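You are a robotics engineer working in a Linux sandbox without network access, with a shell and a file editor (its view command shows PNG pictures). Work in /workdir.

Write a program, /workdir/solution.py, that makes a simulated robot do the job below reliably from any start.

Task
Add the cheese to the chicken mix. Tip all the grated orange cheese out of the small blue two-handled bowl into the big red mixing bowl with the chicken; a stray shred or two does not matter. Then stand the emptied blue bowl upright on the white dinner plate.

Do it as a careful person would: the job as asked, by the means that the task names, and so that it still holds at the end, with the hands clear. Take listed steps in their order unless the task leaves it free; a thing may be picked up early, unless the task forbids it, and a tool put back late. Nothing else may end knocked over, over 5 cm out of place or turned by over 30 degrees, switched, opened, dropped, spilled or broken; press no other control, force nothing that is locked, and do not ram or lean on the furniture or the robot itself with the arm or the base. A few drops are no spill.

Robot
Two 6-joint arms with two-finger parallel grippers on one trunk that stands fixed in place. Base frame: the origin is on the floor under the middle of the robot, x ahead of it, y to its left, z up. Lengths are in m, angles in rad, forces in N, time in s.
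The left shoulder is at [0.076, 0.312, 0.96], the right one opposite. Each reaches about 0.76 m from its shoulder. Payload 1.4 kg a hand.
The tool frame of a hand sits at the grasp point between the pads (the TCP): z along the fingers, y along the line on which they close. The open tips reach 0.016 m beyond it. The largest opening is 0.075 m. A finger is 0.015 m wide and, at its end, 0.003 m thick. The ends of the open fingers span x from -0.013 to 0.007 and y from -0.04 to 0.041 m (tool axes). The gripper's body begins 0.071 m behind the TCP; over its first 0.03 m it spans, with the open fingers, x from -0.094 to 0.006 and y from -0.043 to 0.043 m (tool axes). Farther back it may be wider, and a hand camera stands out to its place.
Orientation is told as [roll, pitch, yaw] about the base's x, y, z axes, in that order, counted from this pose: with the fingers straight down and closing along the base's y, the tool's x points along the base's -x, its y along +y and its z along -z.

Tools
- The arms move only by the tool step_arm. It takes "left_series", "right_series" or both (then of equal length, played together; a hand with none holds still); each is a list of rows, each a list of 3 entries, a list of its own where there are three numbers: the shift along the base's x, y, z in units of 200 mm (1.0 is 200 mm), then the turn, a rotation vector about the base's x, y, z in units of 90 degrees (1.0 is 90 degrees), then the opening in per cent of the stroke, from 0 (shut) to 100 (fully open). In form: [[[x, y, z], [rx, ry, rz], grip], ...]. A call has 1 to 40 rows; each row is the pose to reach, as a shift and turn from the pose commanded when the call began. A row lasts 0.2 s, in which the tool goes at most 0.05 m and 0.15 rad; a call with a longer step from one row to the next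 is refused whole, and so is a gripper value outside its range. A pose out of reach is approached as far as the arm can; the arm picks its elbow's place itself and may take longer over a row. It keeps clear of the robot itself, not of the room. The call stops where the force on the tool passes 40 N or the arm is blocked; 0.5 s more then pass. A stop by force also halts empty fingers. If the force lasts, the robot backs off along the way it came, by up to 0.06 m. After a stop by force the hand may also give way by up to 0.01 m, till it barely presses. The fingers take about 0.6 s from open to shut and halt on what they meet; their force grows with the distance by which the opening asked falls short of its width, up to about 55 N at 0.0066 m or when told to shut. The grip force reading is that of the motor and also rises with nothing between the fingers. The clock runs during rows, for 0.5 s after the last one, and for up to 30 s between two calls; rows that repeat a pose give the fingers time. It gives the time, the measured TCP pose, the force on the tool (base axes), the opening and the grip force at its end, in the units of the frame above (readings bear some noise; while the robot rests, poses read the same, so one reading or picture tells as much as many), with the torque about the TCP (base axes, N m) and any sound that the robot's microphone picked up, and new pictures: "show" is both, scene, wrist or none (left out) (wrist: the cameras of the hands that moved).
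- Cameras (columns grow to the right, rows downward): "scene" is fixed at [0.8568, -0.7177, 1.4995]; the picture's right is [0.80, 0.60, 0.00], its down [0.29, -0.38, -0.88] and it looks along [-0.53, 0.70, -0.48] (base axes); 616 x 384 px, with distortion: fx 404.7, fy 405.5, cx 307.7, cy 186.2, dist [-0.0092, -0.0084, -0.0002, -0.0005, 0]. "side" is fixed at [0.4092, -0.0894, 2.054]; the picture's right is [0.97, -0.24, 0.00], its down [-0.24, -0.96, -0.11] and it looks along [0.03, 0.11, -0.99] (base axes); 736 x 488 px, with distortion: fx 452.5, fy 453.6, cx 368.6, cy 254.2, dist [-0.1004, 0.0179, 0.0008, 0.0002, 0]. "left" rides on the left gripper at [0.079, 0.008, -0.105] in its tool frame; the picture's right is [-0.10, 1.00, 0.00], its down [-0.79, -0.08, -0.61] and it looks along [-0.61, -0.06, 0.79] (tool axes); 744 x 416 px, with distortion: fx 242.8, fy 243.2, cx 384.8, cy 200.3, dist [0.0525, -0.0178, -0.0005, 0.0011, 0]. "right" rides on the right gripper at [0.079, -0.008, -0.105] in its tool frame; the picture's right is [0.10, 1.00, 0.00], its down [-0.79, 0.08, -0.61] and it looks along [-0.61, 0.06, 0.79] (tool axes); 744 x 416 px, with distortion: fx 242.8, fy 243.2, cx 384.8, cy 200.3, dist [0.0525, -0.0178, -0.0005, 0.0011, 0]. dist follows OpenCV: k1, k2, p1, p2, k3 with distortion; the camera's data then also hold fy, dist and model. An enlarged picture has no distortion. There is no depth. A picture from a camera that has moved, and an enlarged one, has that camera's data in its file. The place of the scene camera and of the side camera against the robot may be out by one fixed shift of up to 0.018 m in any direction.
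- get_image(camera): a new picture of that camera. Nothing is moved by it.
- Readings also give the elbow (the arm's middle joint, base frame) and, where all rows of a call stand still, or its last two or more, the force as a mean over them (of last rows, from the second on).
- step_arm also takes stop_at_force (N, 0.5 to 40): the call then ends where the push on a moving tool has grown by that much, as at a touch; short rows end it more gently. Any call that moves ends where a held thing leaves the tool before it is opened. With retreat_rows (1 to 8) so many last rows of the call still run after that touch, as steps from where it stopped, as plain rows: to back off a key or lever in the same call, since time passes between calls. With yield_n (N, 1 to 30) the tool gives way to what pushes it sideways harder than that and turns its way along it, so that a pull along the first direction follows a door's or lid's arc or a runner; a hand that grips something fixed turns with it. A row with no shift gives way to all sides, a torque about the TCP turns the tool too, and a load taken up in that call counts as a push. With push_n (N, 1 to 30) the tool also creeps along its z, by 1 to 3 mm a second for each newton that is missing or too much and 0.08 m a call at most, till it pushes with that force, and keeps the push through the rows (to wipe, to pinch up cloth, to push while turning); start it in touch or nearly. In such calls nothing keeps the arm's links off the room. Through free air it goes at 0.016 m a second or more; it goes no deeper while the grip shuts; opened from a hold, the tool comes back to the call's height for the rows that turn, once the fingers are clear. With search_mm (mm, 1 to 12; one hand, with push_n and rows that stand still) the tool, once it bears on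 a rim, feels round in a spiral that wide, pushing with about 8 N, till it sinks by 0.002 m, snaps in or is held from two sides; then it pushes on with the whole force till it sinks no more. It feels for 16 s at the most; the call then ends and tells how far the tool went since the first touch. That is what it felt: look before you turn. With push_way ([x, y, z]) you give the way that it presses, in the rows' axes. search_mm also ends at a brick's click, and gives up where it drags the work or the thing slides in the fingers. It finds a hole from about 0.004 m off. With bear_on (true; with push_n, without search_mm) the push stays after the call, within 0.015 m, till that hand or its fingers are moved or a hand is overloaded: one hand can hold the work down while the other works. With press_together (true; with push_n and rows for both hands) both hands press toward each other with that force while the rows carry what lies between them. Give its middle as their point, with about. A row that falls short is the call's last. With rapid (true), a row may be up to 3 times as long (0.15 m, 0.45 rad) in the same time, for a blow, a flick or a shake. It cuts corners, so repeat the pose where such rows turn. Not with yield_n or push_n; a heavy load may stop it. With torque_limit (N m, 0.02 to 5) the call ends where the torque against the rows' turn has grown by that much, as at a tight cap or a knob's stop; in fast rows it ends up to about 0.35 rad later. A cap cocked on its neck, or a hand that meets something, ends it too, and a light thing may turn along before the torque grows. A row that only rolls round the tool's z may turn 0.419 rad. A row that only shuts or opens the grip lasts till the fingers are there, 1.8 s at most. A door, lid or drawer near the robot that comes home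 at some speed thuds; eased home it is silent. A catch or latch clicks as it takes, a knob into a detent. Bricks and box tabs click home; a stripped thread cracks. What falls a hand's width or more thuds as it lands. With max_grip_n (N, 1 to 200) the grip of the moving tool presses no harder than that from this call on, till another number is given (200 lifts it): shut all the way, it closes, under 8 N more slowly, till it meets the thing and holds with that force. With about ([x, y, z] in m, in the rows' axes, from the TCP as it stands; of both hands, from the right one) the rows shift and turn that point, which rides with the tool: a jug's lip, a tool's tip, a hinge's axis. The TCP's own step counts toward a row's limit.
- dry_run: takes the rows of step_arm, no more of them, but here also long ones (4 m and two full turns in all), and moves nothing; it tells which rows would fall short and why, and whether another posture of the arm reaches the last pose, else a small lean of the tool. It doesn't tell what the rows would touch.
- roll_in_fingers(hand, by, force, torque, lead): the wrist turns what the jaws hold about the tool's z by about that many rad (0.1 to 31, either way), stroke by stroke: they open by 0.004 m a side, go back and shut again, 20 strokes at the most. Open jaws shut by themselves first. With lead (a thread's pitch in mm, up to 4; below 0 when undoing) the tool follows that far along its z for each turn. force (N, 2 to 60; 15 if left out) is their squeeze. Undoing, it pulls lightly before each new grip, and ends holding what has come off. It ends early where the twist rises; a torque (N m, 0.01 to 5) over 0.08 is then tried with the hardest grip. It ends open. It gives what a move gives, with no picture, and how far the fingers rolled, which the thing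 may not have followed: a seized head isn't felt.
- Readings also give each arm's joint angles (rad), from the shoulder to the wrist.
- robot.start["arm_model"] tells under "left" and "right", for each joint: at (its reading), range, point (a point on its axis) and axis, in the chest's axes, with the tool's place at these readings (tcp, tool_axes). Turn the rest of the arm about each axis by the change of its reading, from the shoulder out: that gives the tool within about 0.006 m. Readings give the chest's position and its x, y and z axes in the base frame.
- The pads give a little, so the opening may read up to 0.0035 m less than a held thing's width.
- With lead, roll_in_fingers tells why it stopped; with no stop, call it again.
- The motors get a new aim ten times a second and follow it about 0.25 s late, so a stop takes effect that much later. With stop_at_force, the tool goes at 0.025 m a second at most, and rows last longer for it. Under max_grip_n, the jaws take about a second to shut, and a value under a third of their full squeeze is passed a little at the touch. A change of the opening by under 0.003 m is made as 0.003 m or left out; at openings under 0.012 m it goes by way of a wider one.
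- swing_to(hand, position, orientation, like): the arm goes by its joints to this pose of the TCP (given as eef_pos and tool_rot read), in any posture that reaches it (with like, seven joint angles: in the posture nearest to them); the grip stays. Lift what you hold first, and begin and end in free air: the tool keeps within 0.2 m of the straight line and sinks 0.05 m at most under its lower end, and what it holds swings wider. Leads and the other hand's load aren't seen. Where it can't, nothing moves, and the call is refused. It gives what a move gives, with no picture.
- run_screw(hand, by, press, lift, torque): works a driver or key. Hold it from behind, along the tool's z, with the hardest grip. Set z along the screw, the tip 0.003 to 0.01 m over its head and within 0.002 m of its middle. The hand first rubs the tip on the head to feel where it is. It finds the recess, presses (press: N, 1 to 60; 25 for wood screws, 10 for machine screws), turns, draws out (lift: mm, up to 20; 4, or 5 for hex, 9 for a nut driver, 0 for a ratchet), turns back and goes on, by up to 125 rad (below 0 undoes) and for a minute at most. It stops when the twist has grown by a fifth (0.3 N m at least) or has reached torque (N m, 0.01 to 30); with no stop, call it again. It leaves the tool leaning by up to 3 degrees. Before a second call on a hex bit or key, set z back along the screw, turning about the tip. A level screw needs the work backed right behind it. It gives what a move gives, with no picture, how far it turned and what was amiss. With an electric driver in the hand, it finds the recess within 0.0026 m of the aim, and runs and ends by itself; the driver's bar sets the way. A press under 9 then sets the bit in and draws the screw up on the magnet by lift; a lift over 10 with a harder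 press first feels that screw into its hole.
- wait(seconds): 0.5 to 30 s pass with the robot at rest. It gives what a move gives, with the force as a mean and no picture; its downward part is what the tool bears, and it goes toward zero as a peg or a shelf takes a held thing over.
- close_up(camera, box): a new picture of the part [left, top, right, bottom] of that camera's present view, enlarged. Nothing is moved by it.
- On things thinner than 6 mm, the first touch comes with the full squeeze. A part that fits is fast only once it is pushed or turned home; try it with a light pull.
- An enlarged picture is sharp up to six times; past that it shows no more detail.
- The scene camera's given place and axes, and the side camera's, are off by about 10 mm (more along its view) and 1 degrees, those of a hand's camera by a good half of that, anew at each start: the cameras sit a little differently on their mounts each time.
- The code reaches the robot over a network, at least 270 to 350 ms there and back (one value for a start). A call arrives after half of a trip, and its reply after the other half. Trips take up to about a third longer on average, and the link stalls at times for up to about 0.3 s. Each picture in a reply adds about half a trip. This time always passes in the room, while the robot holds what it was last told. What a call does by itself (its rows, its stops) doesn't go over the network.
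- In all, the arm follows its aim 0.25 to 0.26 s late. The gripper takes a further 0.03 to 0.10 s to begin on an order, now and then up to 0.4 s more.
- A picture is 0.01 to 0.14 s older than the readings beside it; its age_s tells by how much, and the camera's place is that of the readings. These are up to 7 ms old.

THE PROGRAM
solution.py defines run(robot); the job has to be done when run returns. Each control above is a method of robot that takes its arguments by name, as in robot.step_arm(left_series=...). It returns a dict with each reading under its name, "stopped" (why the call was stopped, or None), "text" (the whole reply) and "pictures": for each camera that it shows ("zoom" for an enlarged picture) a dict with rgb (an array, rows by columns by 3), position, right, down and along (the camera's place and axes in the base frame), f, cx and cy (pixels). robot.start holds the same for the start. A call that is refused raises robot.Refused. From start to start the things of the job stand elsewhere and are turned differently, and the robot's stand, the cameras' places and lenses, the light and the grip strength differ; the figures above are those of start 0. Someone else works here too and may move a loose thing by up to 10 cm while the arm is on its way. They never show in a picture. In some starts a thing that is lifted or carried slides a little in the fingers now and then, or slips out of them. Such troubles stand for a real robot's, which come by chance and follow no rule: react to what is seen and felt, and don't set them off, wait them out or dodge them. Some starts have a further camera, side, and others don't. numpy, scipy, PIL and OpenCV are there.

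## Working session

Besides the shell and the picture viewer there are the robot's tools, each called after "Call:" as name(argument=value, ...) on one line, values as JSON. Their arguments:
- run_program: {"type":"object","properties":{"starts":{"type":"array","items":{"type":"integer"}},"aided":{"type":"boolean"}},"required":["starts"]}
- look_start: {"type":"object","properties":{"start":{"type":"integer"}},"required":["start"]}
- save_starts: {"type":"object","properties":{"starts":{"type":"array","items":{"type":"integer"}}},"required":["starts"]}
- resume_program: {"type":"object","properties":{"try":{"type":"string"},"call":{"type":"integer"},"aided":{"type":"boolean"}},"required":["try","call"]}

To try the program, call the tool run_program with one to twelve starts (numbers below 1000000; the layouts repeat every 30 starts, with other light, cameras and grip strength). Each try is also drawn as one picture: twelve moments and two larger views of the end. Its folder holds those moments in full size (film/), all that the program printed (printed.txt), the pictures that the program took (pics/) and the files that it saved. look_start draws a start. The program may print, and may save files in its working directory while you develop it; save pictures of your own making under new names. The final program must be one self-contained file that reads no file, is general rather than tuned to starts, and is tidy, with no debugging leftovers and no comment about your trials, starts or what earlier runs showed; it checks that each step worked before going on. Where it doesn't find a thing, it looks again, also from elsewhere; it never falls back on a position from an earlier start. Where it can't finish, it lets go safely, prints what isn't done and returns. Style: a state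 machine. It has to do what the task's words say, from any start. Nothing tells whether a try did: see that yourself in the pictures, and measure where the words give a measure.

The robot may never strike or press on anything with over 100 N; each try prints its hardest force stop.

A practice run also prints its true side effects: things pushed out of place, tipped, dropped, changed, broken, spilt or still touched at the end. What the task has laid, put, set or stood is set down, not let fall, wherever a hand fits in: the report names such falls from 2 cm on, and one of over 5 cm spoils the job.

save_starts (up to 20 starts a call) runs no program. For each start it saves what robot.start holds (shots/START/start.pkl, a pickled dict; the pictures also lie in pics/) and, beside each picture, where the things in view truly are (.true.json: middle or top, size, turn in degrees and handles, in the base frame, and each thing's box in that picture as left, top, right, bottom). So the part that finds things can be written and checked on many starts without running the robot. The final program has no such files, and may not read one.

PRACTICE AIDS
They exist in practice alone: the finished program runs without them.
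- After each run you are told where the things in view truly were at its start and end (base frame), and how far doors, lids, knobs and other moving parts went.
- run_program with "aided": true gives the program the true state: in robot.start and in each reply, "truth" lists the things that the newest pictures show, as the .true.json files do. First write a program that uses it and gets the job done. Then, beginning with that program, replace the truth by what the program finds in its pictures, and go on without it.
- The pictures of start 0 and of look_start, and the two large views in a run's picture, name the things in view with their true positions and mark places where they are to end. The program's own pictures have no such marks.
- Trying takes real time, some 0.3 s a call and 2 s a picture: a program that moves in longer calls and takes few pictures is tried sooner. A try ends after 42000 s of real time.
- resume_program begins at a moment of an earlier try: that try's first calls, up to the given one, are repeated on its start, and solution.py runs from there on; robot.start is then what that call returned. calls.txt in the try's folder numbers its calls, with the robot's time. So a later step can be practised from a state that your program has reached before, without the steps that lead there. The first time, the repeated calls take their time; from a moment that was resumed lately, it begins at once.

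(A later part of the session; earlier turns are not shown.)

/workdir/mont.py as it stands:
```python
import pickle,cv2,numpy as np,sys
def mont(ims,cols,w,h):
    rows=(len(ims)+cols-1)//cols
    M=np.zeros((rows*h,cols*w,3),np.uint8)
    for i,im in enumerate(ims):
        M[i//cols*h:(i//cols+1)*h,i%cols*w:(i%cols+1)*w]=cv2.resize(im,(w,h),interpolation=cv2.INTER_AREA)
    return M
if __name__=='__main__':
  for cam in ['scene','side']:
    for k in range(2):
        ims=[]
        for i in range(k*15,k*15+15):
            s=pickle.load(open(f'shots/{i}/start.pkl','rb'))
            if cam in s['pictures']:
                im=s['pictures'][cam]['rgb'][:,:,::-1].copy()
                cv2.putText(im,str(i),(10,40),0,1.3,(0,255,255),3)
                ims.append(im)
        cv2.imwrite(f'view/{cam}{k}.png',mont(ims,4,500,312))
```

```bash
cd /workdir; ls -R runs/004_start0; cat runs/004_start0/calls.txt; grep -v "^left_\|^chest" runs/004_start0/printed.txt | cut -c1-900
```

```text
runs/004_start0:
calls.txt
film
film.png
pics
printed.txt
solution.py

runs/004_start0/film:
00_0s.png
01_0s.png
02_4s.png
03_4s.png
04_6s.png
05_6s.png
06_9s.png
07_9s.png
08_11s.png
09_11s.png
10_12s.png
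11_12s.png

runs/004_start0/pics:
000_left.json
000_left.png
000_right.json
000_right.png
000_scene.json
000_scene.png
000_side.json
000_side.png
001_zoom.json
001_zoom.png
002_zoom.json
002_zoom.png
003_right.json
003_right.png
004_right.json
004_right.png
004_scene.json
004_scene.png
005_right.json
005_right.png
005_scene.json
005_scene.png
006_zoom.json
006_zoom.png
007_right.json
007_right.png
007_scene.json
007_scene.png
008_right.json
008_right.png
008_scene.json
008_scene.png
009_zoom.json
009_zoom.png
1 0.2 s close_up
2 0.7 s close_up
3 2.8 s step_arm
4 4.0 s step_arm
5 6.1 s step_arm
6 6.7 s close_up
7 9.3 s step_arm
8 11.2 s step_arm
9 11.8 s close_up
[{'name': 'cheese bowl', 'centre': [0.476, -0.298, 0.946], 'size': [0.118, 0.154, 0.072], 'yaw': -141.0, 'tilt': 0, 'foot_top_z': [0.91, 0.982]}, {'name': 'mixing bowl', 'centre': [0.57, 0.02, 0.966], 'size': [0.275, 0.275, 0.112], 'yaw': -90.0, 'tilt': 0, 'foot_top_z': [0.91, 1.022]}, {'name': 'dinner plate', 'centre': [0.52, 0.32, 0.922], 'size': [0.27, 0.266, 0.025], 'yaw': -90.0, 'tilt': 0, 'foot_top_z': [0.91, 0.935]}, {'name': 'spoon rest', 'centre': [0.687, -0.285, 0.917], 'size': [0.33, 0.095, 0.014], 'yaw': -89.0, 'tilt': 0, 'foot_top_z': [0.91, 0.924]}, {'name': 'wooden spoon', 'centre': [0.687, -0.295, 0.922], 'size': [0.299, 0.048, 0.016], 'yaw': -89.0, 'tilt': 0, 'foot_top_z': [0.914, 0.93], 'handles': [[0.686, -0.236, 0.92]]}, {'name': 'right pan cupboard door', 'centre': [0.409, -0.453, 0.511], 'handles': [[0.362, -0.276, 0.747]], 'moves': 'turns', 'axis': [0.0, 0.0, 1.0],
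4.27 times; it has an f, cx and cy of its own
{'position': array([ 0.8568, -0.7177,  1.4995]), 'right': array([0.8006, 0.5992, 0.    ]), 'down': array([ 0.2852, -0.381 , -0.8795]), 'along': array([-0.527 ,  0.7041, -0.4759]), 'f': 1727.8, 'cx': 430.6, 'cy': -301.8, 'age_s': 0.071, 'rgb': (385, 616, 3)}
5.24 times; it has an f, cx and cy of its own
{'position': array([ 0.4092, -0.0894,  2.054 ]), 'right': array([ 0.9711, -0.2388,  0.    ]), 'down': array([-0.2373, -0.9649, -0.1121]), 'along': array([ 0.0268,  0.1089, -0.9937]), 'f': 2370.7, 'cx': 114.7, 'cy': -439.2, 'age_s': 0.075, 'rgb': (486, 736, 3)}
cmd [ 0.2851 -0.3004  1.0841] 1.9991936683654785
time_s: 2.8
right_eef_pos: [0.2901, -0.3011, 1.0316]
right_tool_rot: [0.004, 0.005, -0.001]
right_force: [0.9, 0.4, -0.1]
right_torque: [0.01, -0.03, 0.01]
right_opening: 0.0752
right_gripper_force: 0.1
right_joint angles: [-0.007, 0.03, 0.0, 1.59, 1.527, 1.567, -0.005]
right_elbow: [0.0878, -0.2999, 1.2242]
right hand out of reach, approached as far as the arm can: row 6 (row 6: joint 4 at its end (1 is at the shoulder); short by 0.02 m and 0.0 rad)
right joints allow a turn about the tool's z of: [1.571, -1.571]
cmd [ 0.416 -0.298  1.12 ] 1.5285844802856445
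time_s: 4.0
right_eef_pos: [0.297, -0.3004, 1.0355]
right_tool_rot: [0.003, -0.007, 0.002]
right_force: [-4.8, 0.0, -6.1]
right_torque: [0.01, -0.02, 0.03]
right_opening: 0.0752
right_gripper_force: 0.1
right_joint angles: [-0.003, 0.047, 0.0, 1.557, 1.531, 1.567, -0.005]
right_elbow: [0.0919, -0.3, 1.2241]
right hand out of reach, approached as far as the arm can: row 1 (row 1: joint 4 at its end (1 is at the shoulder); short by 0.019 m and 0.0 rad)
right joints allow a turn about the tool's z of: [1.745, -1.745]
dict_keys(['stopped', 'text', 'time_s', 'left_eef_pos', 'left_tool_rot', 'left_force', 'left_torque', 'left_opening', 'left_gripper_force', 'left_joint angles', 'left_elbow', 'right_eef_pos', 'right_tool_rot', 'right_force', 'right_torque', 'right_opening', 'right_gripper_force', 'right_joint angles', 'right_elbow', 'right hand out of reach, approached as far as the arm can', "right joints allow a turn about the tool's z of", 'chest position', 'chest axes', 'truth', 'pictures'])
[{'name': 'cheese bowl', 'centre': [0.476, -0.298, 0.946], 'size': [0.118, 0.154, 0.072], 'yaw': -141.0, 'tilt': 0, 'foot_top_z': [0.91, 0.982]}, {'name': 'mixing bowl', 'centre': [0.57, 0.02, 0.966], 'size': [0.275, 0.275, 0.112], 'yaw': -90.0, 'tilt': 0, 'foot_top_z': [0.91, 1.022]}, {'name': 'dinner plate', 'centre': [0.52, 0.32, 0.922], 'size': [0.27, 0.266, 0.025], 'yaw': -90.0, 'tilt': 0, 'foot_top_z': [0.91, 0.935]}, {'name': 'wooden spoon', 'centre': [0.687, -0.295, 0.922], 'size': [0.299, 0.048, 0.016], 'yaw': -89.0, 'tilt': 0, 'foot_top_z': [0.914, 0.93], 'handles': [[0.686, -0.236, 0.92]]}, {'name': 'spoon rest', 'centre': [0.687, -0.285, 0.917], 'size': [0.33, 0.095, 0.014], 'yaw': -89.0, 'tilt': 0, 'foot_top_z': [0.91, 0.924]}]
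cmd [ 0.446 -0.298  1.05 ] 2.1214261054992676
time_s: 6.1
right_eef_pos: [0.3273, -0.3005, 0.9686]
right_tool_rot: [0.004, -0.018, 0.002]
right_force: [-0.5, -0.7, 1.1]
right_mean force: [0.23, -0.49, 1.59]
right_torque: [-0.03, 0.03, 0.02]
right_opening: 0.0752
right_gripper_force: 0.0
right_joint angles: [-0.003, 0.134, 0.0, 1.724, 1.265, 1.567, -0.005]
right_elbow: [0.1153, -0.2999, 1.2219]
right joints allow a turn about the tool's z of: [2.094, -2.094]
cmd [ 0.406 -0.298  1.05 ] 2.498645305633545
time_s: 9.3
right_eef_pos: [0.2882, -0.3001, 0.966]
right_tool_rot: [0.002, -0.607, -0.002]
right_force: [2.0, 0.1, 1.9]
right_mean force: [2.02, -0.7, 2.37]
right_torque: [-0.01, 0.04, 0.0]
right_opening: 0.038
right_gripper_force: 0.1
right_joint angles: [-0.003, -0.581, 0.0, 2.361, 0.754, 1.567, -0.002]
right_elbow: [-0.065, -0.3002, 1.181]
right joints allow a turn about the tool's z of: [2.269, -2.269]
cmd [ 0.406 -0.298  1.05 ] 1.8851172924041748
time_s: 11.2
right_eef_pos: [0.2881, -0.2998, 0.966]
right_tool_rot: [0.002, -0.607, 0.0]
right_force: [1.4, -0.3, 1.3]
right_mean force: [1.35, -0.8, 1.21]
right_torque: [-0.03, 0.02, 0.02]
right_opening: 0.0
right_gripper_force: 42.4
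right_joint angles: [-0.002, -0.581, 0.0, 2.361, 0.754, 1.567, -0.002]
right_elbow: [-0.065, -0.3002, 1.181]
right joints allow a turn about the tool's z of: [2.269, -2.269]
Traceback (most recent call last):
  File "solution.py", line 38, in run
    z=robot.close_up(camera=cam,box=[int(u-110),int(v-90),int(u+110),int(v+90)])
Refused: 503 is not a number from 0 to 488
```

View /workdir/runs/004_start0/film.png

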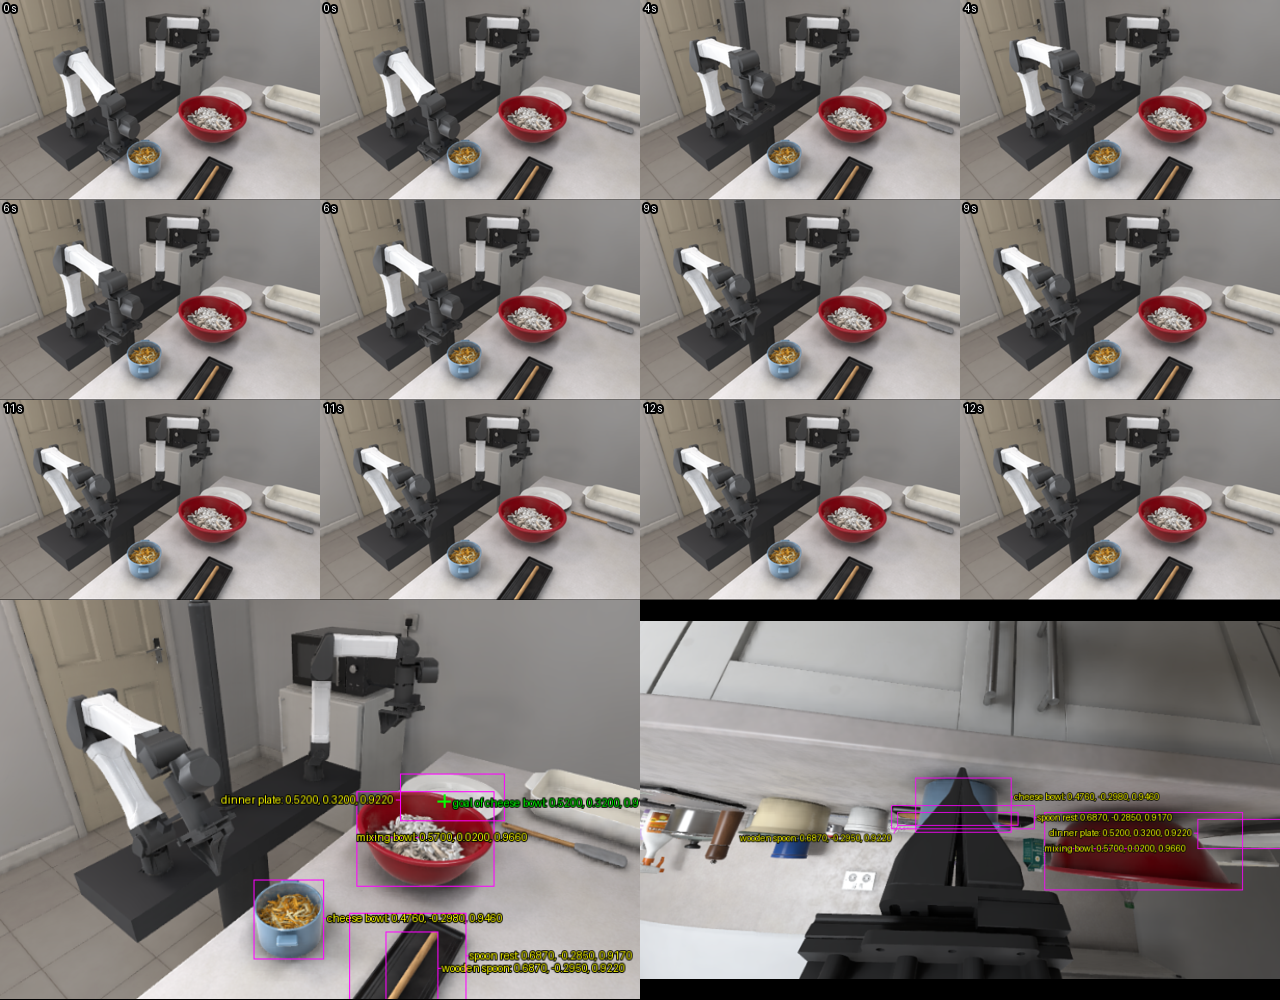

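```bash
cd /workdir; python3 -c "
import cv2
from mont import mont
d='runs/004_start0/pics/'
cv2.imwrite('view/a.png',mont([cv2.imread(d+f) for f in ['001_zoom.png','002_zoom.png','009_zoom.png','004_right.png']],2,900,560))"
```

```text
(no output)
```

View /workdir/view/a.png

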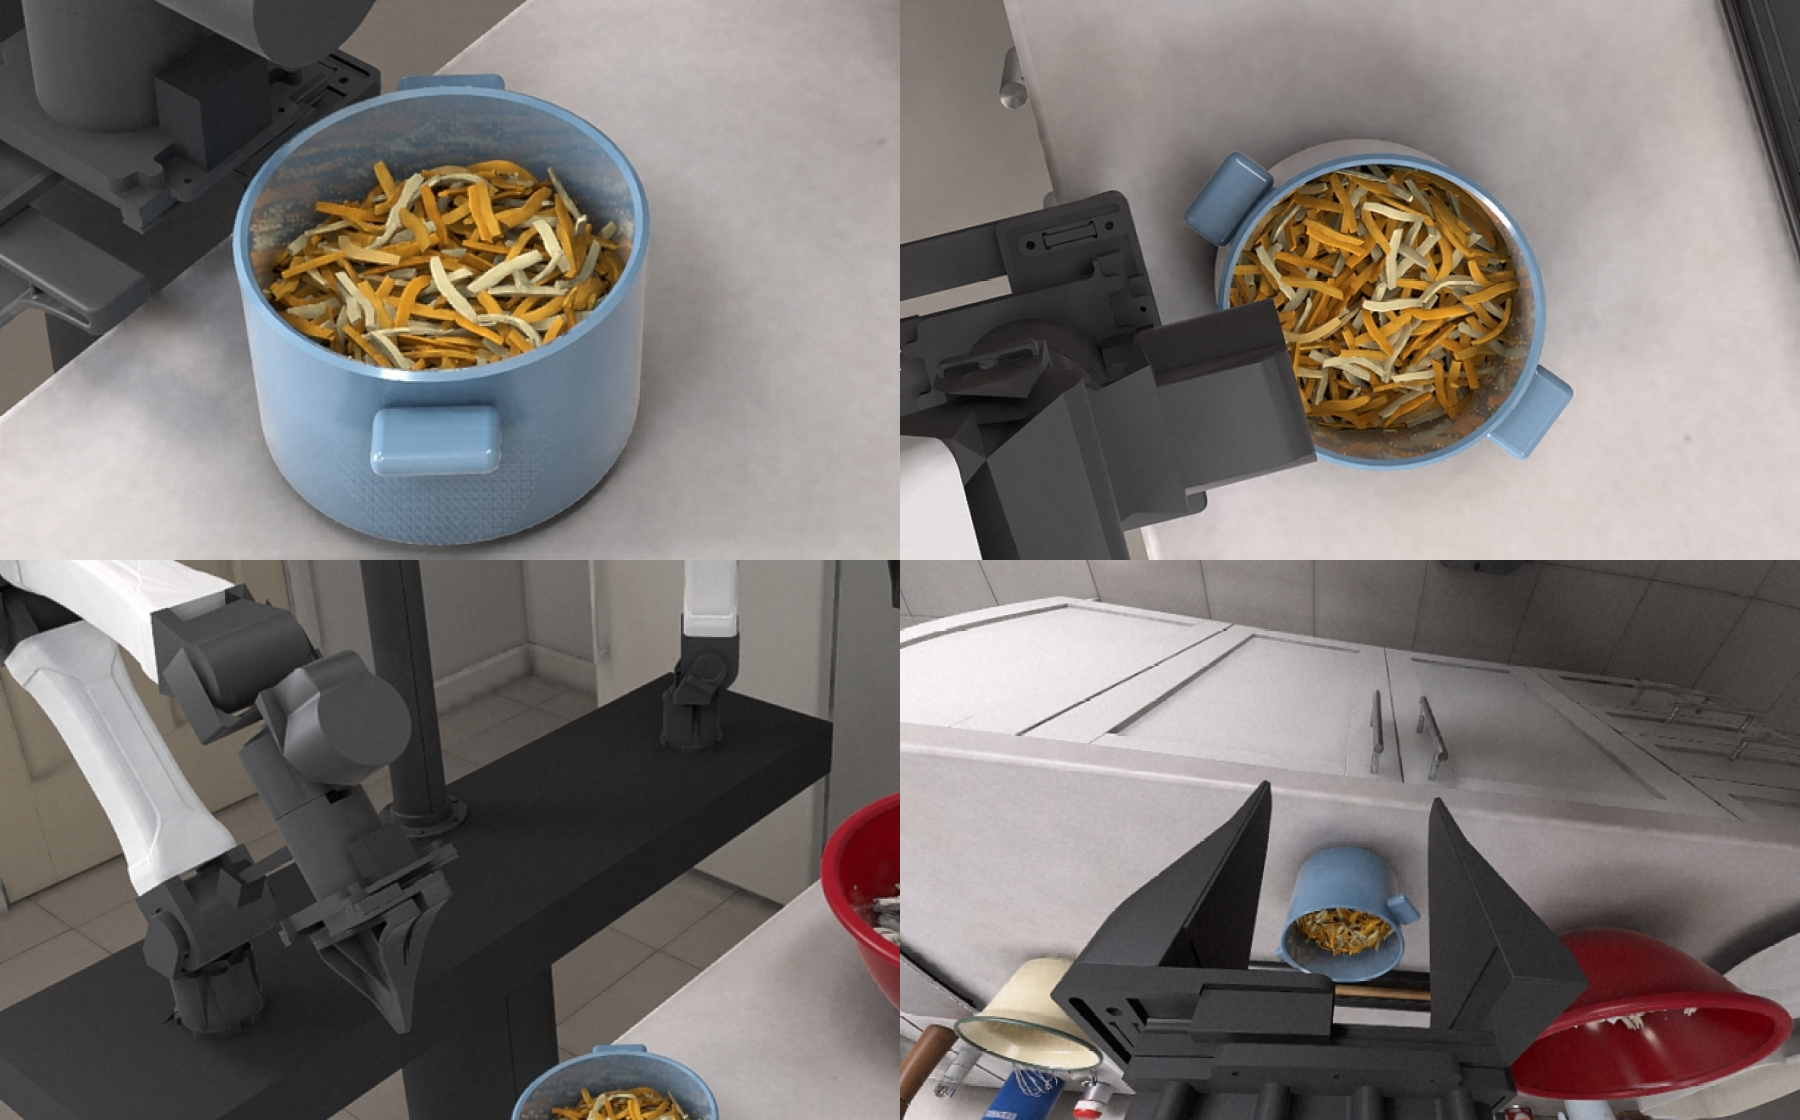

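```bash
cd /workdir; cat > kin.py <<'E'
import numpy as np
from scipy.spatial.transform import Rotation as Rot
R0=np.diag([-1.,1,-1])
def rot(v): return Rot.from_rotvec(v).as_matrix()
def Rx(a): return rot([a,0,0])
def Ry(a): return rot([0,a,0])
def Rz(a): return rot([0,0,a])
LO=np.array([-2.58,-1.536,0.035,-1.536,0.035,-2.059]); HI=np.array([3.02,2.059,3.054,1.536,3.107,2.059])
def fk(model,q7,chest=np.array([0,0,.96])):
    R=np.eye(3);t=np.zeros(3)
    for a,p,ax,q in zip(model['at'],model['point'],model['axis'],q7):
        Ri=rot(np.array(ax)*(q-a)); ti=np.array(p)-Ri@np.array(p)
        t=R@ti+t; R=R@Ri
    return R@np.array(model['tcp'])+t+chest, R@np.array(model['tool_axes']).T
def ik(hand,p,R):
    s=1 if hand=='right' else -1
    W=p-0.1662*R[:,2]-0.0441*R[:,0]-np.array([0.06,-0.3*s,0.96])
    a=np.arctan2(W[1],W[0]); Rl=Rz(-a)@R; z=Rl[:,2]
    yaw=np.arcsin(z[1]); pitch=np.arctan2(z[0],z[2])
    if pitch<-1.5: pitch+=2*np.pi
    r=np.hypot(W[0],W[1])-0.02-0.074*np.sin(pitch); h=W[2]-0.074*np.cos(pitch)
    c=(r*r+h*h-0.264**2-0.2523**2)/(2*0.264*0.2523)
    if abs(c)>1: return None
    e=np.arccos(c); q2=np.arctan2(r,h)-np.arctan2(0.2523*np.sin(e),0.264+0.2523*np.cos(e))
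    q3=e+0.24; q4=pitch-q2-q3
    x0=np.array([np.cos(pitch),0,-np.sin(pitch)]); y0=np.cross(z,x0)
    roll=np.arctan2(Rl[:,0]@y0,Rl[:,0]@x0)
    return np.array([s*a,q2,q3,q4,np.pi/2+s*yaw,s*roll])
def margin(q):
    if q is None: return -9
    m=np.minimum(q-LO,HI-q); m[2]=min(m[2],q[2]-0.5)
    return m.min()
def toolR(heading,lean): return Rz(heading)@Ry(-lean)@R0
if __name__=='__main__':
    import pickle
    s=pickle.load(open('shots/0/start.pkl','rb'))
    rng=np.random.default_rng(0)
    for h in ['left','right']:
        for k in range(4):
            q=rng.uniform([-.7,0,1,-1,.5,-2],[.7,1,2,1,2.5,2])
            p,R=fk(s['arm_model'][h],np.insert(q,2,0))
            print(h,np.round(ik(h,p,R)-q,3))
E
python3 kin.py
cat > an1.py <<'E'
from kin import *
np.set_printoptions(precision=2,suppress=True,linewidth=160)
D=np.radians
for lean in [45,55,65]:
  for red in [(0.474,-0.023),(0.57,0.02),(0.72,-0.03),(0.67,0.05),(0.6,-0.164),(0.77,0.05)]:
    out=[]
    for hd in range(-30,121,15):
        ms=[];tmax=0
        for th in range(0,181,10):
            Rb=Rz(D(hd))@Rx(-D(th))
            lip=np.array([*red,1.08 if th>50 else 1.12])-Rz(D(hd))@[0,0.03,0]
            p=lip+Rb@[0,-0.115,-0.012]
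            q=ik('right',p,Rb@toolR(0,D(lean)))
            if margin(q)<0.05:
                if th==0: tmax=-1
                break
            tmax=th
        out.append(tmax)
    print(lean,red,out)
E
python3 an1.py
```

```text
left [-1.000e-03 -0.000e+00  1.000e-03  0.000e+00 -1.111e+00  1.000e-03]
left [-0.    -0.     0.    -0.    -1.122 -0.   ]
left [-0.000e+00 -0.000e+00 -0.000e+00  1.000e-03 -1.311e+00  0.000e+00]
left [-0.    -0.     0.     0.    -0.541  0.   ]
right [-0.     0.    -0.     0.    -0.601 -0.   ]
right [ 0.     0.    -0.001  0.     0.04   0.   ]
right [ 0.     0.    -0.     0.    -0.145  0.   ]
right [-0.     0.    -0.     0.     1.233 -0.   ]
45 (0.474, -0.023) [0, 10, 20, 30, 100, -1, -1, -1, -1, -1, -1]
45 (0.57, 0.02) [-1, -1, -1, -1, -1, -1, -1, -1, -1, -1, -1]
45 (0.72, -0.03) [-1, -1, -1, -1, -1, -1, -1, -1, -1, -1, -1]
45 (0.67, 0.05) [-1, -1, -1, -1, -1, -1, -1, -1, -1, -1, -1]
45 (0.6, -0.164) [0, 0, -1, -1, -1, -1, -1, -1, -1, -1, -1]
45 (0.77, 0.05) [-1, -1, -1, -1, -1, -1, -1, -1, -1, -1, -1]
55 (0.474, -0.023) [0, 20, 80, 100, 100, 110, -1, -1, -1, -1, -1]
55 (0.57, 0.02) [0, 0, 10, 0, -1, -1, -1, -1, -1, -1, -1]
55 (0.72, -0.03) [-1, -1, -1, -1, -1, -1, -1, -1, -1, -1, -1]
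55 (0.67, 0.05) [-1, -1, -1, -1, -1, -1, -1, -1, -1, -1, -1]
55 (0.6, -0.164) [20, 30, 40, 0, -1, -1, -1, -1, -1, -1, -1]
55 (0.77, 0.05) [-1, -1, -1, -1, -1, -1, -1, -1, -1, -1, -1]
65 (0.474, -0.023) [10, 60, 90, 100, 100, 110, 110, -1, -1, -1, -1]
65 (0.57, 0.02) [10, 20, 30, 100, 110, -1, -1, -1, -1, -1, -1]
65 (0.72, -0.03) [-1, -1, -1, -1, -1, -1, -1, -1, -1, -1, -1]
65 (0.67, 0.05) [-1, -1, -1, -1, -1, -1, -1, -1, -1, -1, -1]
65 (0.6, -0.164) [40, 100, 100, 110, -1, -1, -1, -1, -1, -1, -1]
65 (0.77, 0.05) [-1, -1, -1, -1, -1, -1, -1, -1, -1, -1, -1]
```

```bash
cd /workdir; sed -i 's/np.pi\/2+s\*yaw/np.pi\/2-s*yaw/' kin.py; cat > exp_head.py <<'E'
import numpy as np, pickle, time
from scipy.spatial.transform import Rotation as Rot
D=np.radians
np.set_printoptions(precision=4,suppress=True,linewidth=160)
R0=np.diag([-1.,1,-1])
def rot(v): return Rot.from_rotvec(v).as_matrix()
def rv(R): return Rot.from_matrix(R).as_rotvec()
def Rx(a): return rot([a,0,0])
def Ry(a): return rot([0,a,0])
def Rz(a): return rot([0,0,a])
def toolR(heading,lean,roll=0): return Rz(heading)@Ry(-lean)@R0@Rz(roll)
def proj(c,P):
    d=np.array(P)-c['position']; z=d@c['along']
    return c['cx']+c['f']*d@c['right']/z, c['cy']+c['f']*d@c['down']/z
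class Bot:
    def __init__(s,robot):
        s.robot=robot; s.r=robot.start; s.grip={'left':100,'right':100}; s.log=[('start',robot.start)]
    def pose(s,h): return np.array(s.r[h+'_eef_pos']), Rot.from_euler('xyz',s.r[h+'_tool_rot']).as_matrix()@R0
    def truth(s,r=None): return {t['name']:t for t in (r or s.r).get('truth',[])}
    def path(s,h,wps,g=None,v=0.03,w=0.1,hold=1,show='none',tag='',**kw):
        if g is not None: s.grip[h]=g
        p,R=s.pose(h); poses=[]; a,A=p,R
        for b,B in wps:
            b=np.array(b,float); dw=rv(B@A.T); n=int(max(np.linalg.norm(b-a)/v,np.linalg.norm(dw)/w))+1
            poses+=[(a+(b-a)*(i+1)/n,rot(dw*(i+1)/n)@A) for i in range(n)]; a,A=b,B
        poses+=poses[-1:]*hold
        while poses:
            ch,poses=poses[:40],poses[40:]
            rows=[[list((q-p)/0.2),list(rv(Q@R.T)/(np.pi/2)),s.grip[h]] for q,Q in ch]
            s.r=s.robot.step_arm(**{h+'_series':rows},show=show if not poses else 'none',**kw); p,R=ch[-1]
            if s.r['stopped']: break
        p1,R1=s.pose(h); s.log.append((tag,s.r))
        print(tag,h,'t',s.r['time_s'],'err mm',np.round((p1-a)*1000,1),'deg',np.round(np.degrees(rv(R1@A.T)),1),'F',s.r[h+'_force'],'T',s.r[h+'_torque'],'open',s.r[h+'_opening'],s.r[h+'_gripper_force'],'q',s.r[h+'_joint angles'],s.r['stopped'],[(k,v) for k,v in s.r.items() if 'reach' in k or 'sound' in k or 'heard' in k])
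        return s.r
    def go(s,h,p,R,**kw): return s.path(h,[(p,R)],**kw)
    def pic(s,cam,tag=''):
        r=s.robot.get_image(camera=cam); s.log.append((tag,dict(s.r,pictures=r['pictures'],truth=r.get('truth')))); return r
    def zoom(s,cam,P,half,tag=''):
        c=s.robot.start['pictures'][cam]; u,v=proj(c,P); k=c['f']*half/((np.array(P)-c['position'])@c['along']); H,W=c['rgb'].shape[:2]
        r=s.robot.close_up(camera=cam,box=[int(np.clip(x,0,m)) for x,m in zip([u-k,v-k*H/W,u+k,v+k*H/W],[W,H,W,H])])
        s.log.append((tag,dict(s.r,pictures=r['pictures'],truth=r.get('truth')))); return r
    def save(s): pickle.dump(s.log,open('log.pkl','wb'))
E
cat exp_head.py - > solution.py <<'E'
def run(robot):
    B=Bot(robot); T=B.truth(); h='right'
    p,R=B.pose(h)
    B.path(h,[(p+[-0.03,0,0.1],toolR(0,D(10))),([0.30,-0.33,1.17],toolR(0,D(38)))],show='both',tag='survey')
    B.path('left',[([0.30,0.33,1.17],toolR(0,D(38)))],show='both',tag='survey')
    P=np.array([0.42,-0.1,1.2])
    B.go(h,P,toolR(D(15),D(90),D(90)),tag='h90',g=100)
    B.zoom('side',P-[0.07,0.02,0],0.17)
    B.zoom('scene',P-[0.07,0.02,0],0.17)
    B.go(h,P,toolR(D(15),D(90),D(0)),tag='h0',g=100)
    B.zoom('side',P-[0.07,0.02,0],0.17)
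    B.zoom('scene',P-[0.07,0.02,0],0.17)
    B.go(h,P,toolR(D(15),D(90),D(0)),tag='h0',g=12,hold=4,show='wrist')
    B.zoom('side',P-[0.07,0.02,0],0.17)
    B.zoom('scene',P-[0.07,0.02,0],0.17)
    B.save()
E
```

```text
(no output)
```

Call:
run_program(starts=[0], aided=true)

```text
start 0: the program ran to its end; ended at 18 s after 11 calls; force stops 0; side effects: none; picture: runs/005_start0/film.png
truly, at the start (base frame, m): cheese bowl middle [0.476, -0.298, 0.946], turned -141.0 degrees; mixing bowl middle [0.57, 0.02, 0.966], turned -90.0 degrees; dinner plate middle [0.52, 0.32, 0.922], turned -90.0 degrees; spoon rest middle [0.687, -0.285, 0.917], turned -89.0 degrees; wooden spoon middle [0.687, -0.295, 0.922], turned -89.0 degrees; right pan cupboard door middle [0.409, -0.453, 0.511], turned to 0.0 degrees (shut 0.0, open 108.0)
truly, at the end (base frame, m): cheese bowl middle [0.476, -0.298, 0.946], turned -141.0 degrees; mixing bowl middle [0.57, 0.02, 0.966], turned -90.0 degrees; dinner plate middle [0.52, 0.32, 0.922], turned -90.0 degrees; spoon rest middle [0.687, -0.285, 0.917], turned -89.0 degrees
truly, parts that move: right pan cupboard door turns from 0 (shut) to 108 (open) degrees: 0 at the start, 0 to 0 on the way, 0 at the end
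survey right t 3.1 err mm [ 1.2  0.7 -2.3] deg [-0.1  0.2 -0.4] F [-1.3, 2.3, -3.5] T [-0.01, -0.06, -0.06] open 0.0752 0.1 q [-0.164, -0.283, 0.0, 1.346, 1.424, 1.477, -0.126] None []
survey left t 4.4 err mm [ -58.3  120.9 -126.9] deg [ 0.2 34.8  0.3] F [-0.2, 1.7, -1.5] T [0.08, -0.04, -0.03] open 0.0752 0.0 q [-0.606, -0.019, 0.0, 1.583, 1.527, 1.543, -0.602] None [('left hand out of reach, approached as far as the arm can', 'row 1 (row 1: joint 4 at its end (1 is at the shoulder); short by 0.011 m and 0.035 rad)')]
h90 right t 9.1 err mm [-2.8 -2.5  6. ] deg [-0.2 -0.7 -0.2] F [-1.1, -1.6, 0.5] T [-0.06, 0.04, -0.01] open 0.0752 0.2 q [0.496, -0.429, 0.0, 2.225, -0.236, 1.81, 1.562] None []
h0 right t 14.3 err mm [ 0.8  0.6 -6.2] deg [ 0.4  0.3 -0.3] F [-1.2, -1.8, -1.9] T [0.02, -0.02, 0.06] open 0.0752 0.0 q [0.668, -0.346, 0.0, 2.037, -0.117, 1.981, 0.009] None []
h0 right t 16.9 err mm [0.5 0.4 1.3] deg [ 0.4 -0.3 -0.2] F [-1.8, -1.7, -1.9] T [0.09, 0.0, 0.01] open 0.0096 0.0 q [0.668, -0.346, 0.0, 2.016, -0.106, 1.981, 0.002] None []
```

```bash
cd /workdir; ls runs/005_start0/pics/*.png; ls; python3 -c "
import cv2,glob
from mont import mont
d='runs/005_start0/pics/'
cv2.imwrite('view/a.png',mont([cv2.imread(f) for f in sorted(glob.glob(d+'*zoom.png'))],2,820,530))"
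```

```text
runs/005_start0/pics/000_left.png
runs/005_start0/pics/000_right.png
runs/005_start0/pics/000_scene.png
runs/005_start0/pics/000_side.png
runs/005_start0/pics/001_right.png
runs/005_start0/pics/001_scene.png
runs/005_start0/pics/002_left.png
runs/005_start0/pics/002_scene.png
runs/005_start0/pics/004_zoom.png
runs/005_start0/pics/005_zoom.png
runs/005_start0/pics/008_zoom.png
runs/005_start0/pics/009_zoom.png
runs/005_start0/pics/011_right.png
runs/005_start0/pics/012_zoom.png
runs/005_start0/pics/013_zoom.png
an1.py
exp_head.py
kin.py
lst.py
mont.py
pics
runs
shots
solution.py
start0
view
```

View /workdir/view/a.png

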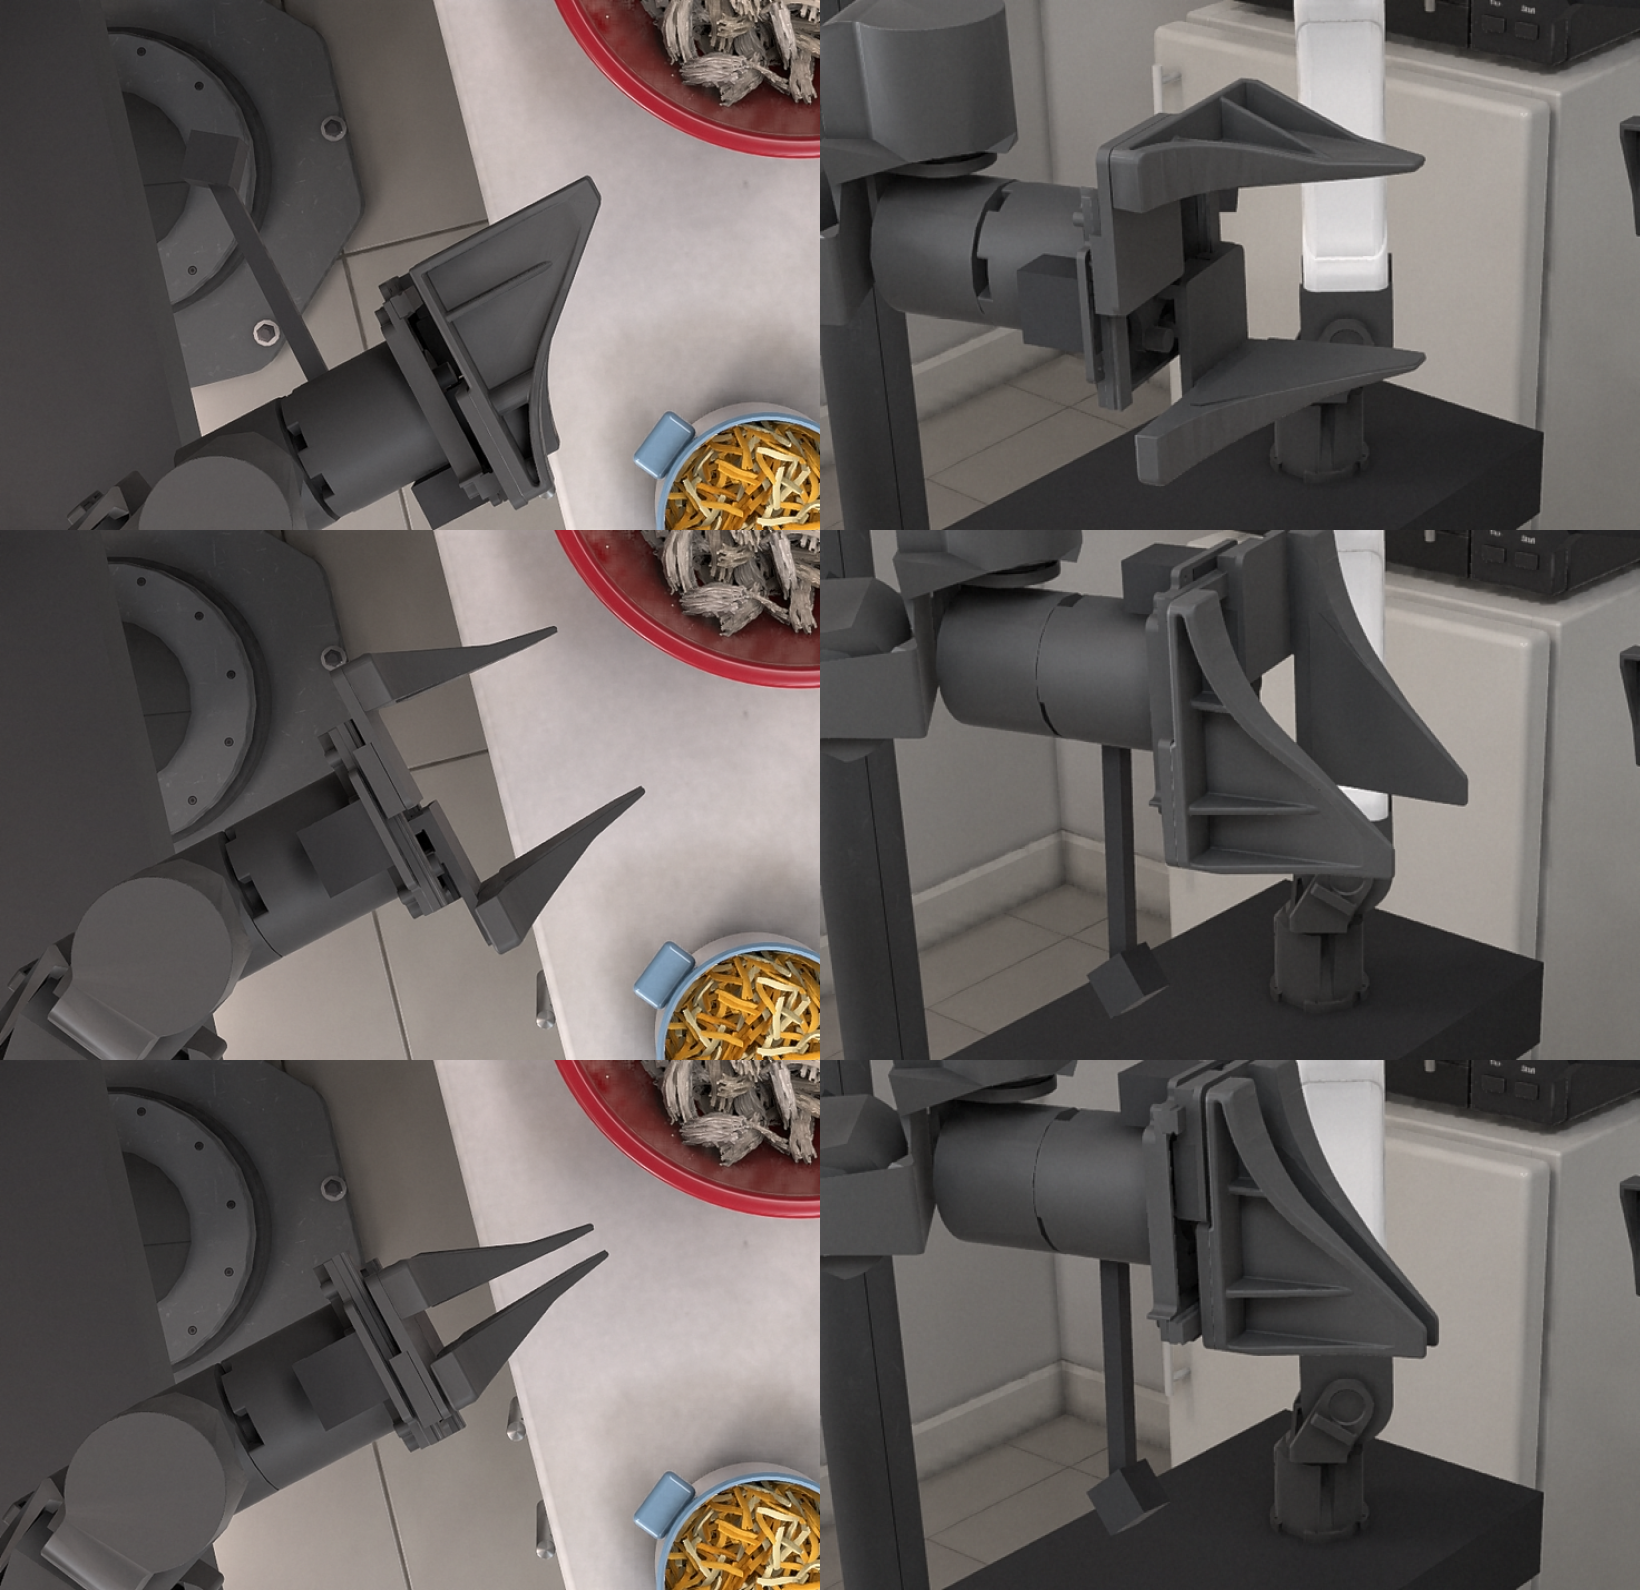

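```bash
cd /workdir; ls runs/005_start0; cat > meas.py <<'E'
import json,cv2,numpy as np
from scipy.optimize import least_squares
d='runs/004_start0/pics/'
c=json.load(open(d+'001_zoom.json')); im=cv2.imread(d+'001_zoom.png')
print(c)
def pr(P):
    q=P-np.array(c['position']); z=q@np.array(c['along'])
    return np.stack([c['cx']+c['f']*(q@np.array(c['right']))/z,c['cy']+c['f']*(q@np.array(c['down']))/z],-1)
K=3
big=cv2.resize(im,None,fx=K,fy=K,interpolation=cv2.INTER_CUBIC)
t=np.linspace(0,2*np.pi,200)
def circ(r,z,C): return np.stack([C[0]+r*np.cos(t),C[1]+r*np.sin(t),z+0*t],1)
C=np.array([0.476,-0.298])
rim=pr(circ(0.059,0.982,C))
print(rim.min(0),rim.max(0))
# observed rim box (from the montage scale 900/616)
obs=np.array([[233,86],[650,381]])*616/900
off=obs.mean(0)-(rim.min(0)+rim.max(0))/2; print(off,obs[1]-obs[0],rim.max(0)-rim.min(0))
def draw(P,col): cv2.polylines(big,[np.int32((pr(P)+off+0.5)*K)],True,col,1)
draw(circ(0.059,0.982,C),(0,0,255)); draw(circ(0.0555,0.982,C),(0,0,255)); draw(circ(0.057,0.91,C),(0,0,255))
for s in [0,np.pi]:
  a=np.radians(-51)+s; u=np.array([np.cos(a),np.sin(a),0]); v=np.array([-u[1],u[0],0])
  for z,col in [(0.972,(0,255,0)),(0.962,(255,0,255))]:
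    draw(np.array([[*C,z]+u*r+v*w for r,w in [(0.057,-.017),(0.077,-.017),(0.077,.017),(0.057,.017)]]),col)
cv2.imwrite('view/a.png',big[100:,400:1450])
E
python3 meas.py
```

```text
calls.txt
film
film.png
log.pkl
pics
printed.txt
solution.py
{'position': [0.8568, -0.7177, 1.4995], 'right': [0.8006, 0.5992, 0.0], 'down': [0.2852, -0.381, -0.8795], 'along': [-0.527, 0.7041, -0.4759], 'f': 1727.8, 'cx': 430.6, 'cy': -301.8, 'age_s': 0.071}
[167.84919887  43.0646276 ] [443.67022452 235.38666689]
[-3.57748947 20.59213053] [285.41333333 201.91111111] [275.82102566 192.32203929]
```

View /workdir/view/a.png

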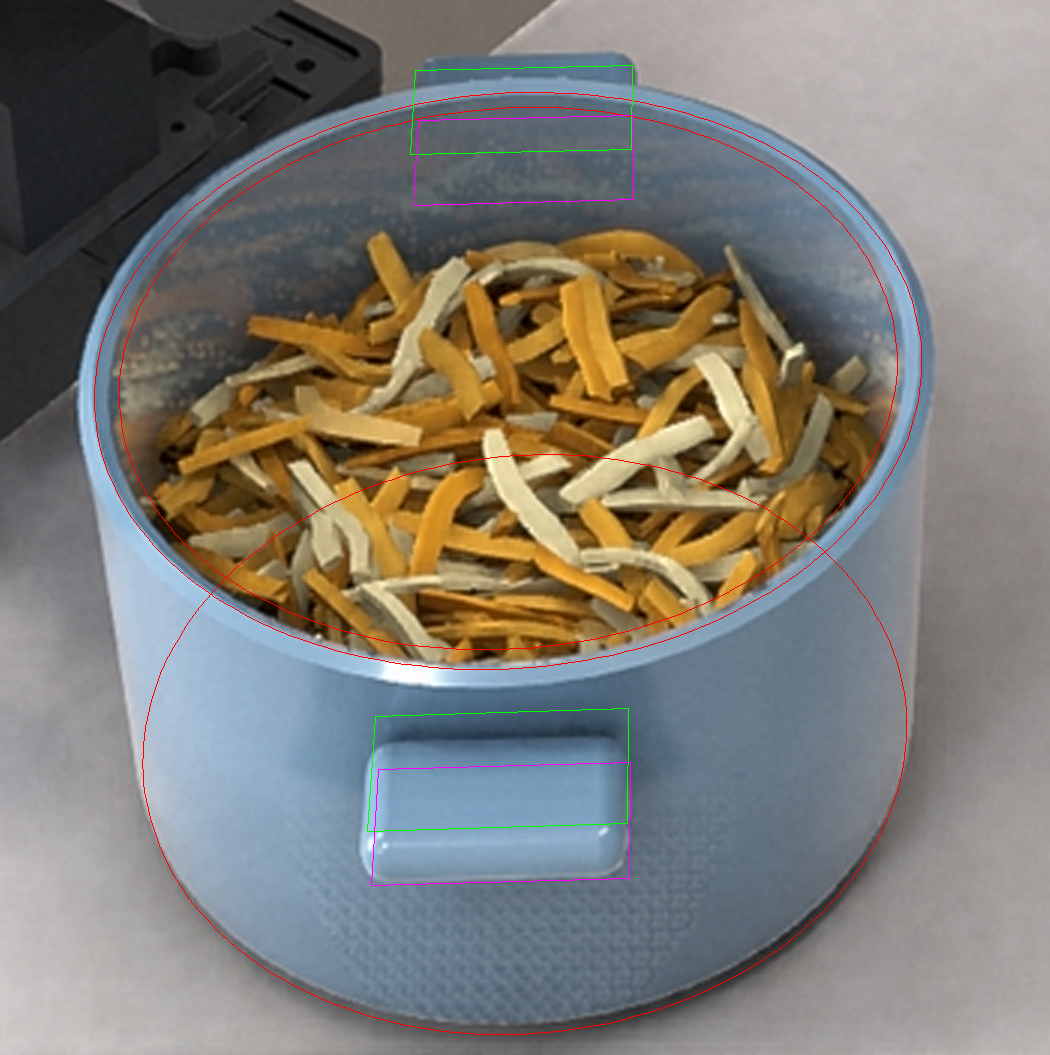

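```bash
cd /workdir; cat >> exp_head.py <<'E'
LO=np.array([-2.58,-1.536,0.035,-1.536,0.035,-2.059]); HI=np.array([3.02,2.059,3.054,1.536,3.107,2.059])
def ik(hand,p,R):
    s=1 if hand=='right' else -1
    W=p-0.1662*R[:,2]-0.0441*R[:,0]-np.array([0.06,-0.3*s,0.96])
    a=np.arctan2(W[1],W[0]); Rl=Rz(-a)@R; z=Rl[:,2]
    yaw=np.arcsin(z[1]); pitch=np.arctan2(z[0],z[2])
    if pitch<-1.5: pitch+=2*np.pi
    r=np.hypot(W[0],W[1])-0.02-0.074*np.sin(pitch); h=W[2]-0.074*np.cos(pitch)
    c=(r*r+h*h-0.264**2-0.2523**2)/(2*0.264*0.2523)
    if abs(c)>1: return None
    e=np.arccos(c); q2=np.arctan2(r,h)-np.arctan2(0.2523*np.sin(e),0.264+0.2523*np.cos(e))
    q3=e+0.24; q4=pitch-q2-q3
    x0=np.array([np.cos(pitch),0,-np.sin(pitch)]); y0=np.cross(z,x0)
    roll=np.arctan2(Rl[:,0]@y0,Rl[:,0]@x0)
    return np.array([s*a,q2,q3,q4,np.pi/2-s*yaw,s*roll])
def wrap(a): return (a+np.pi)%(2*np.pi)-np.pi
def U(a): return np.array([np.cos(a),np.sin(a),0])
E
cat exp_head.py - > solution.py <<'E'
def run(robot):
    B=Bot(robot); T=B.truth(); h='right'
    def show(tag):
        t=B.truth().get('cheese bowl'); p,R=B.pose(h)
        if t: print('   ',tag,'bowl',t['centre'],t['yaw'],t['tilt'],'in tool',R.T@(np.array(t['centre'])-p))
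    for hand,s in [('right',-1),('left',1)]:
        p,R=B.pose(hand)
        B.path(hand,[([0.24,p[1],max(p[2],1.0)-0.01],toolR(0,D(10))),([0.26,0.33*s,1.06],toolR(0,D(38))),([0.30,0.33*s,1.17],toolR(0,D(38)))],show='both',tag='survey')
    T=B.truth(); c=np.array(T['cheese bowl']['centre']); c[2]=0.967
    hd=wrap(2*(D(T['cheese bowl']['yaw'])))/2; print('heading',np.degrees(hd))
    red=np.array(T['mixing bowl']['centre'])
    B.go(h,c+[-0.06,-0.04,0.12],toolR(0,D(60),D(90)),show='wrist',tag='top')
    G=c+0.066*U(hd-np.pi/2)+0.008*U(hd); RG=toolR(hd,D(86),D(90))
    pre=G-0.07*U(hd)+0.01*U(hd-np.pi/2)
    B.path(h,[(pre+[0,0,0.12],RG),(pre,RG)],g=55,show='wrist',tag='pre')
    B.go(h,pre,RG,tag='pre2')
    B.go(h,G+0.008*U(hd-np.pi/2),RG,v=0.015,show='wrist',tag='near')
    B.zoom('scene',G,0.13)
    B.go(h,G,RG,v=0.005,show='both',tag='at'); show('at')
    B.zoom('scene',G,0.13)
    B.go(h,*B.pose(h),g=0,hold=4,show='both',tag='shut'); show('shut')
    RG=toolR(hd,D(90),D(90))
    B.go(h,G+[0,0,0.04],RG,v=0.01,show='both',tag='lift'); show('lift')
    B.zoom('scene',G+[0,0,0.04],0.13)
    B.go(h,G+[0,0,0.17],RG,v=0.02,show='both',tag='lift2'); show('lift2')
    hp=D(35)
    def pourpose(th):
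        R=toolR(hp,D(90),D(90)-th)
        lip=np.array([red[0],red[1],1.13-0.075*min(1,th/D(60))])+U(hp+np.pi/2)*0.0
        return lip-R@np.array([0.122,-0.015*np.sign(toolR(0,D(90),D(90))[2,1])*-1,-0.008]),R
    B.go(h,*pourpose(0),v=0.02,show='both',tag='over'); show('over')
    for a,b in [(0,60),(60,80),(80,100),(100,120),(120,140),(140,160)]:
        B.path(h,[pourpose(D(t)) for t in np.arange(a+5,b+1,5)],w=0.06,show='both',tag=f'pour{b}'); show(b)
        B.zoom('side',red+[0,0,0.1],0.25)
    B.path(h,[pourpose(D(t)) for t in np.arange(150,-1,-10)],w=0.1,show='both',tag='back'); show('back')
    B.zoom('side',red+[0,0,0.1],0.25)
    B.save()
E
```

```text
(no output)
```

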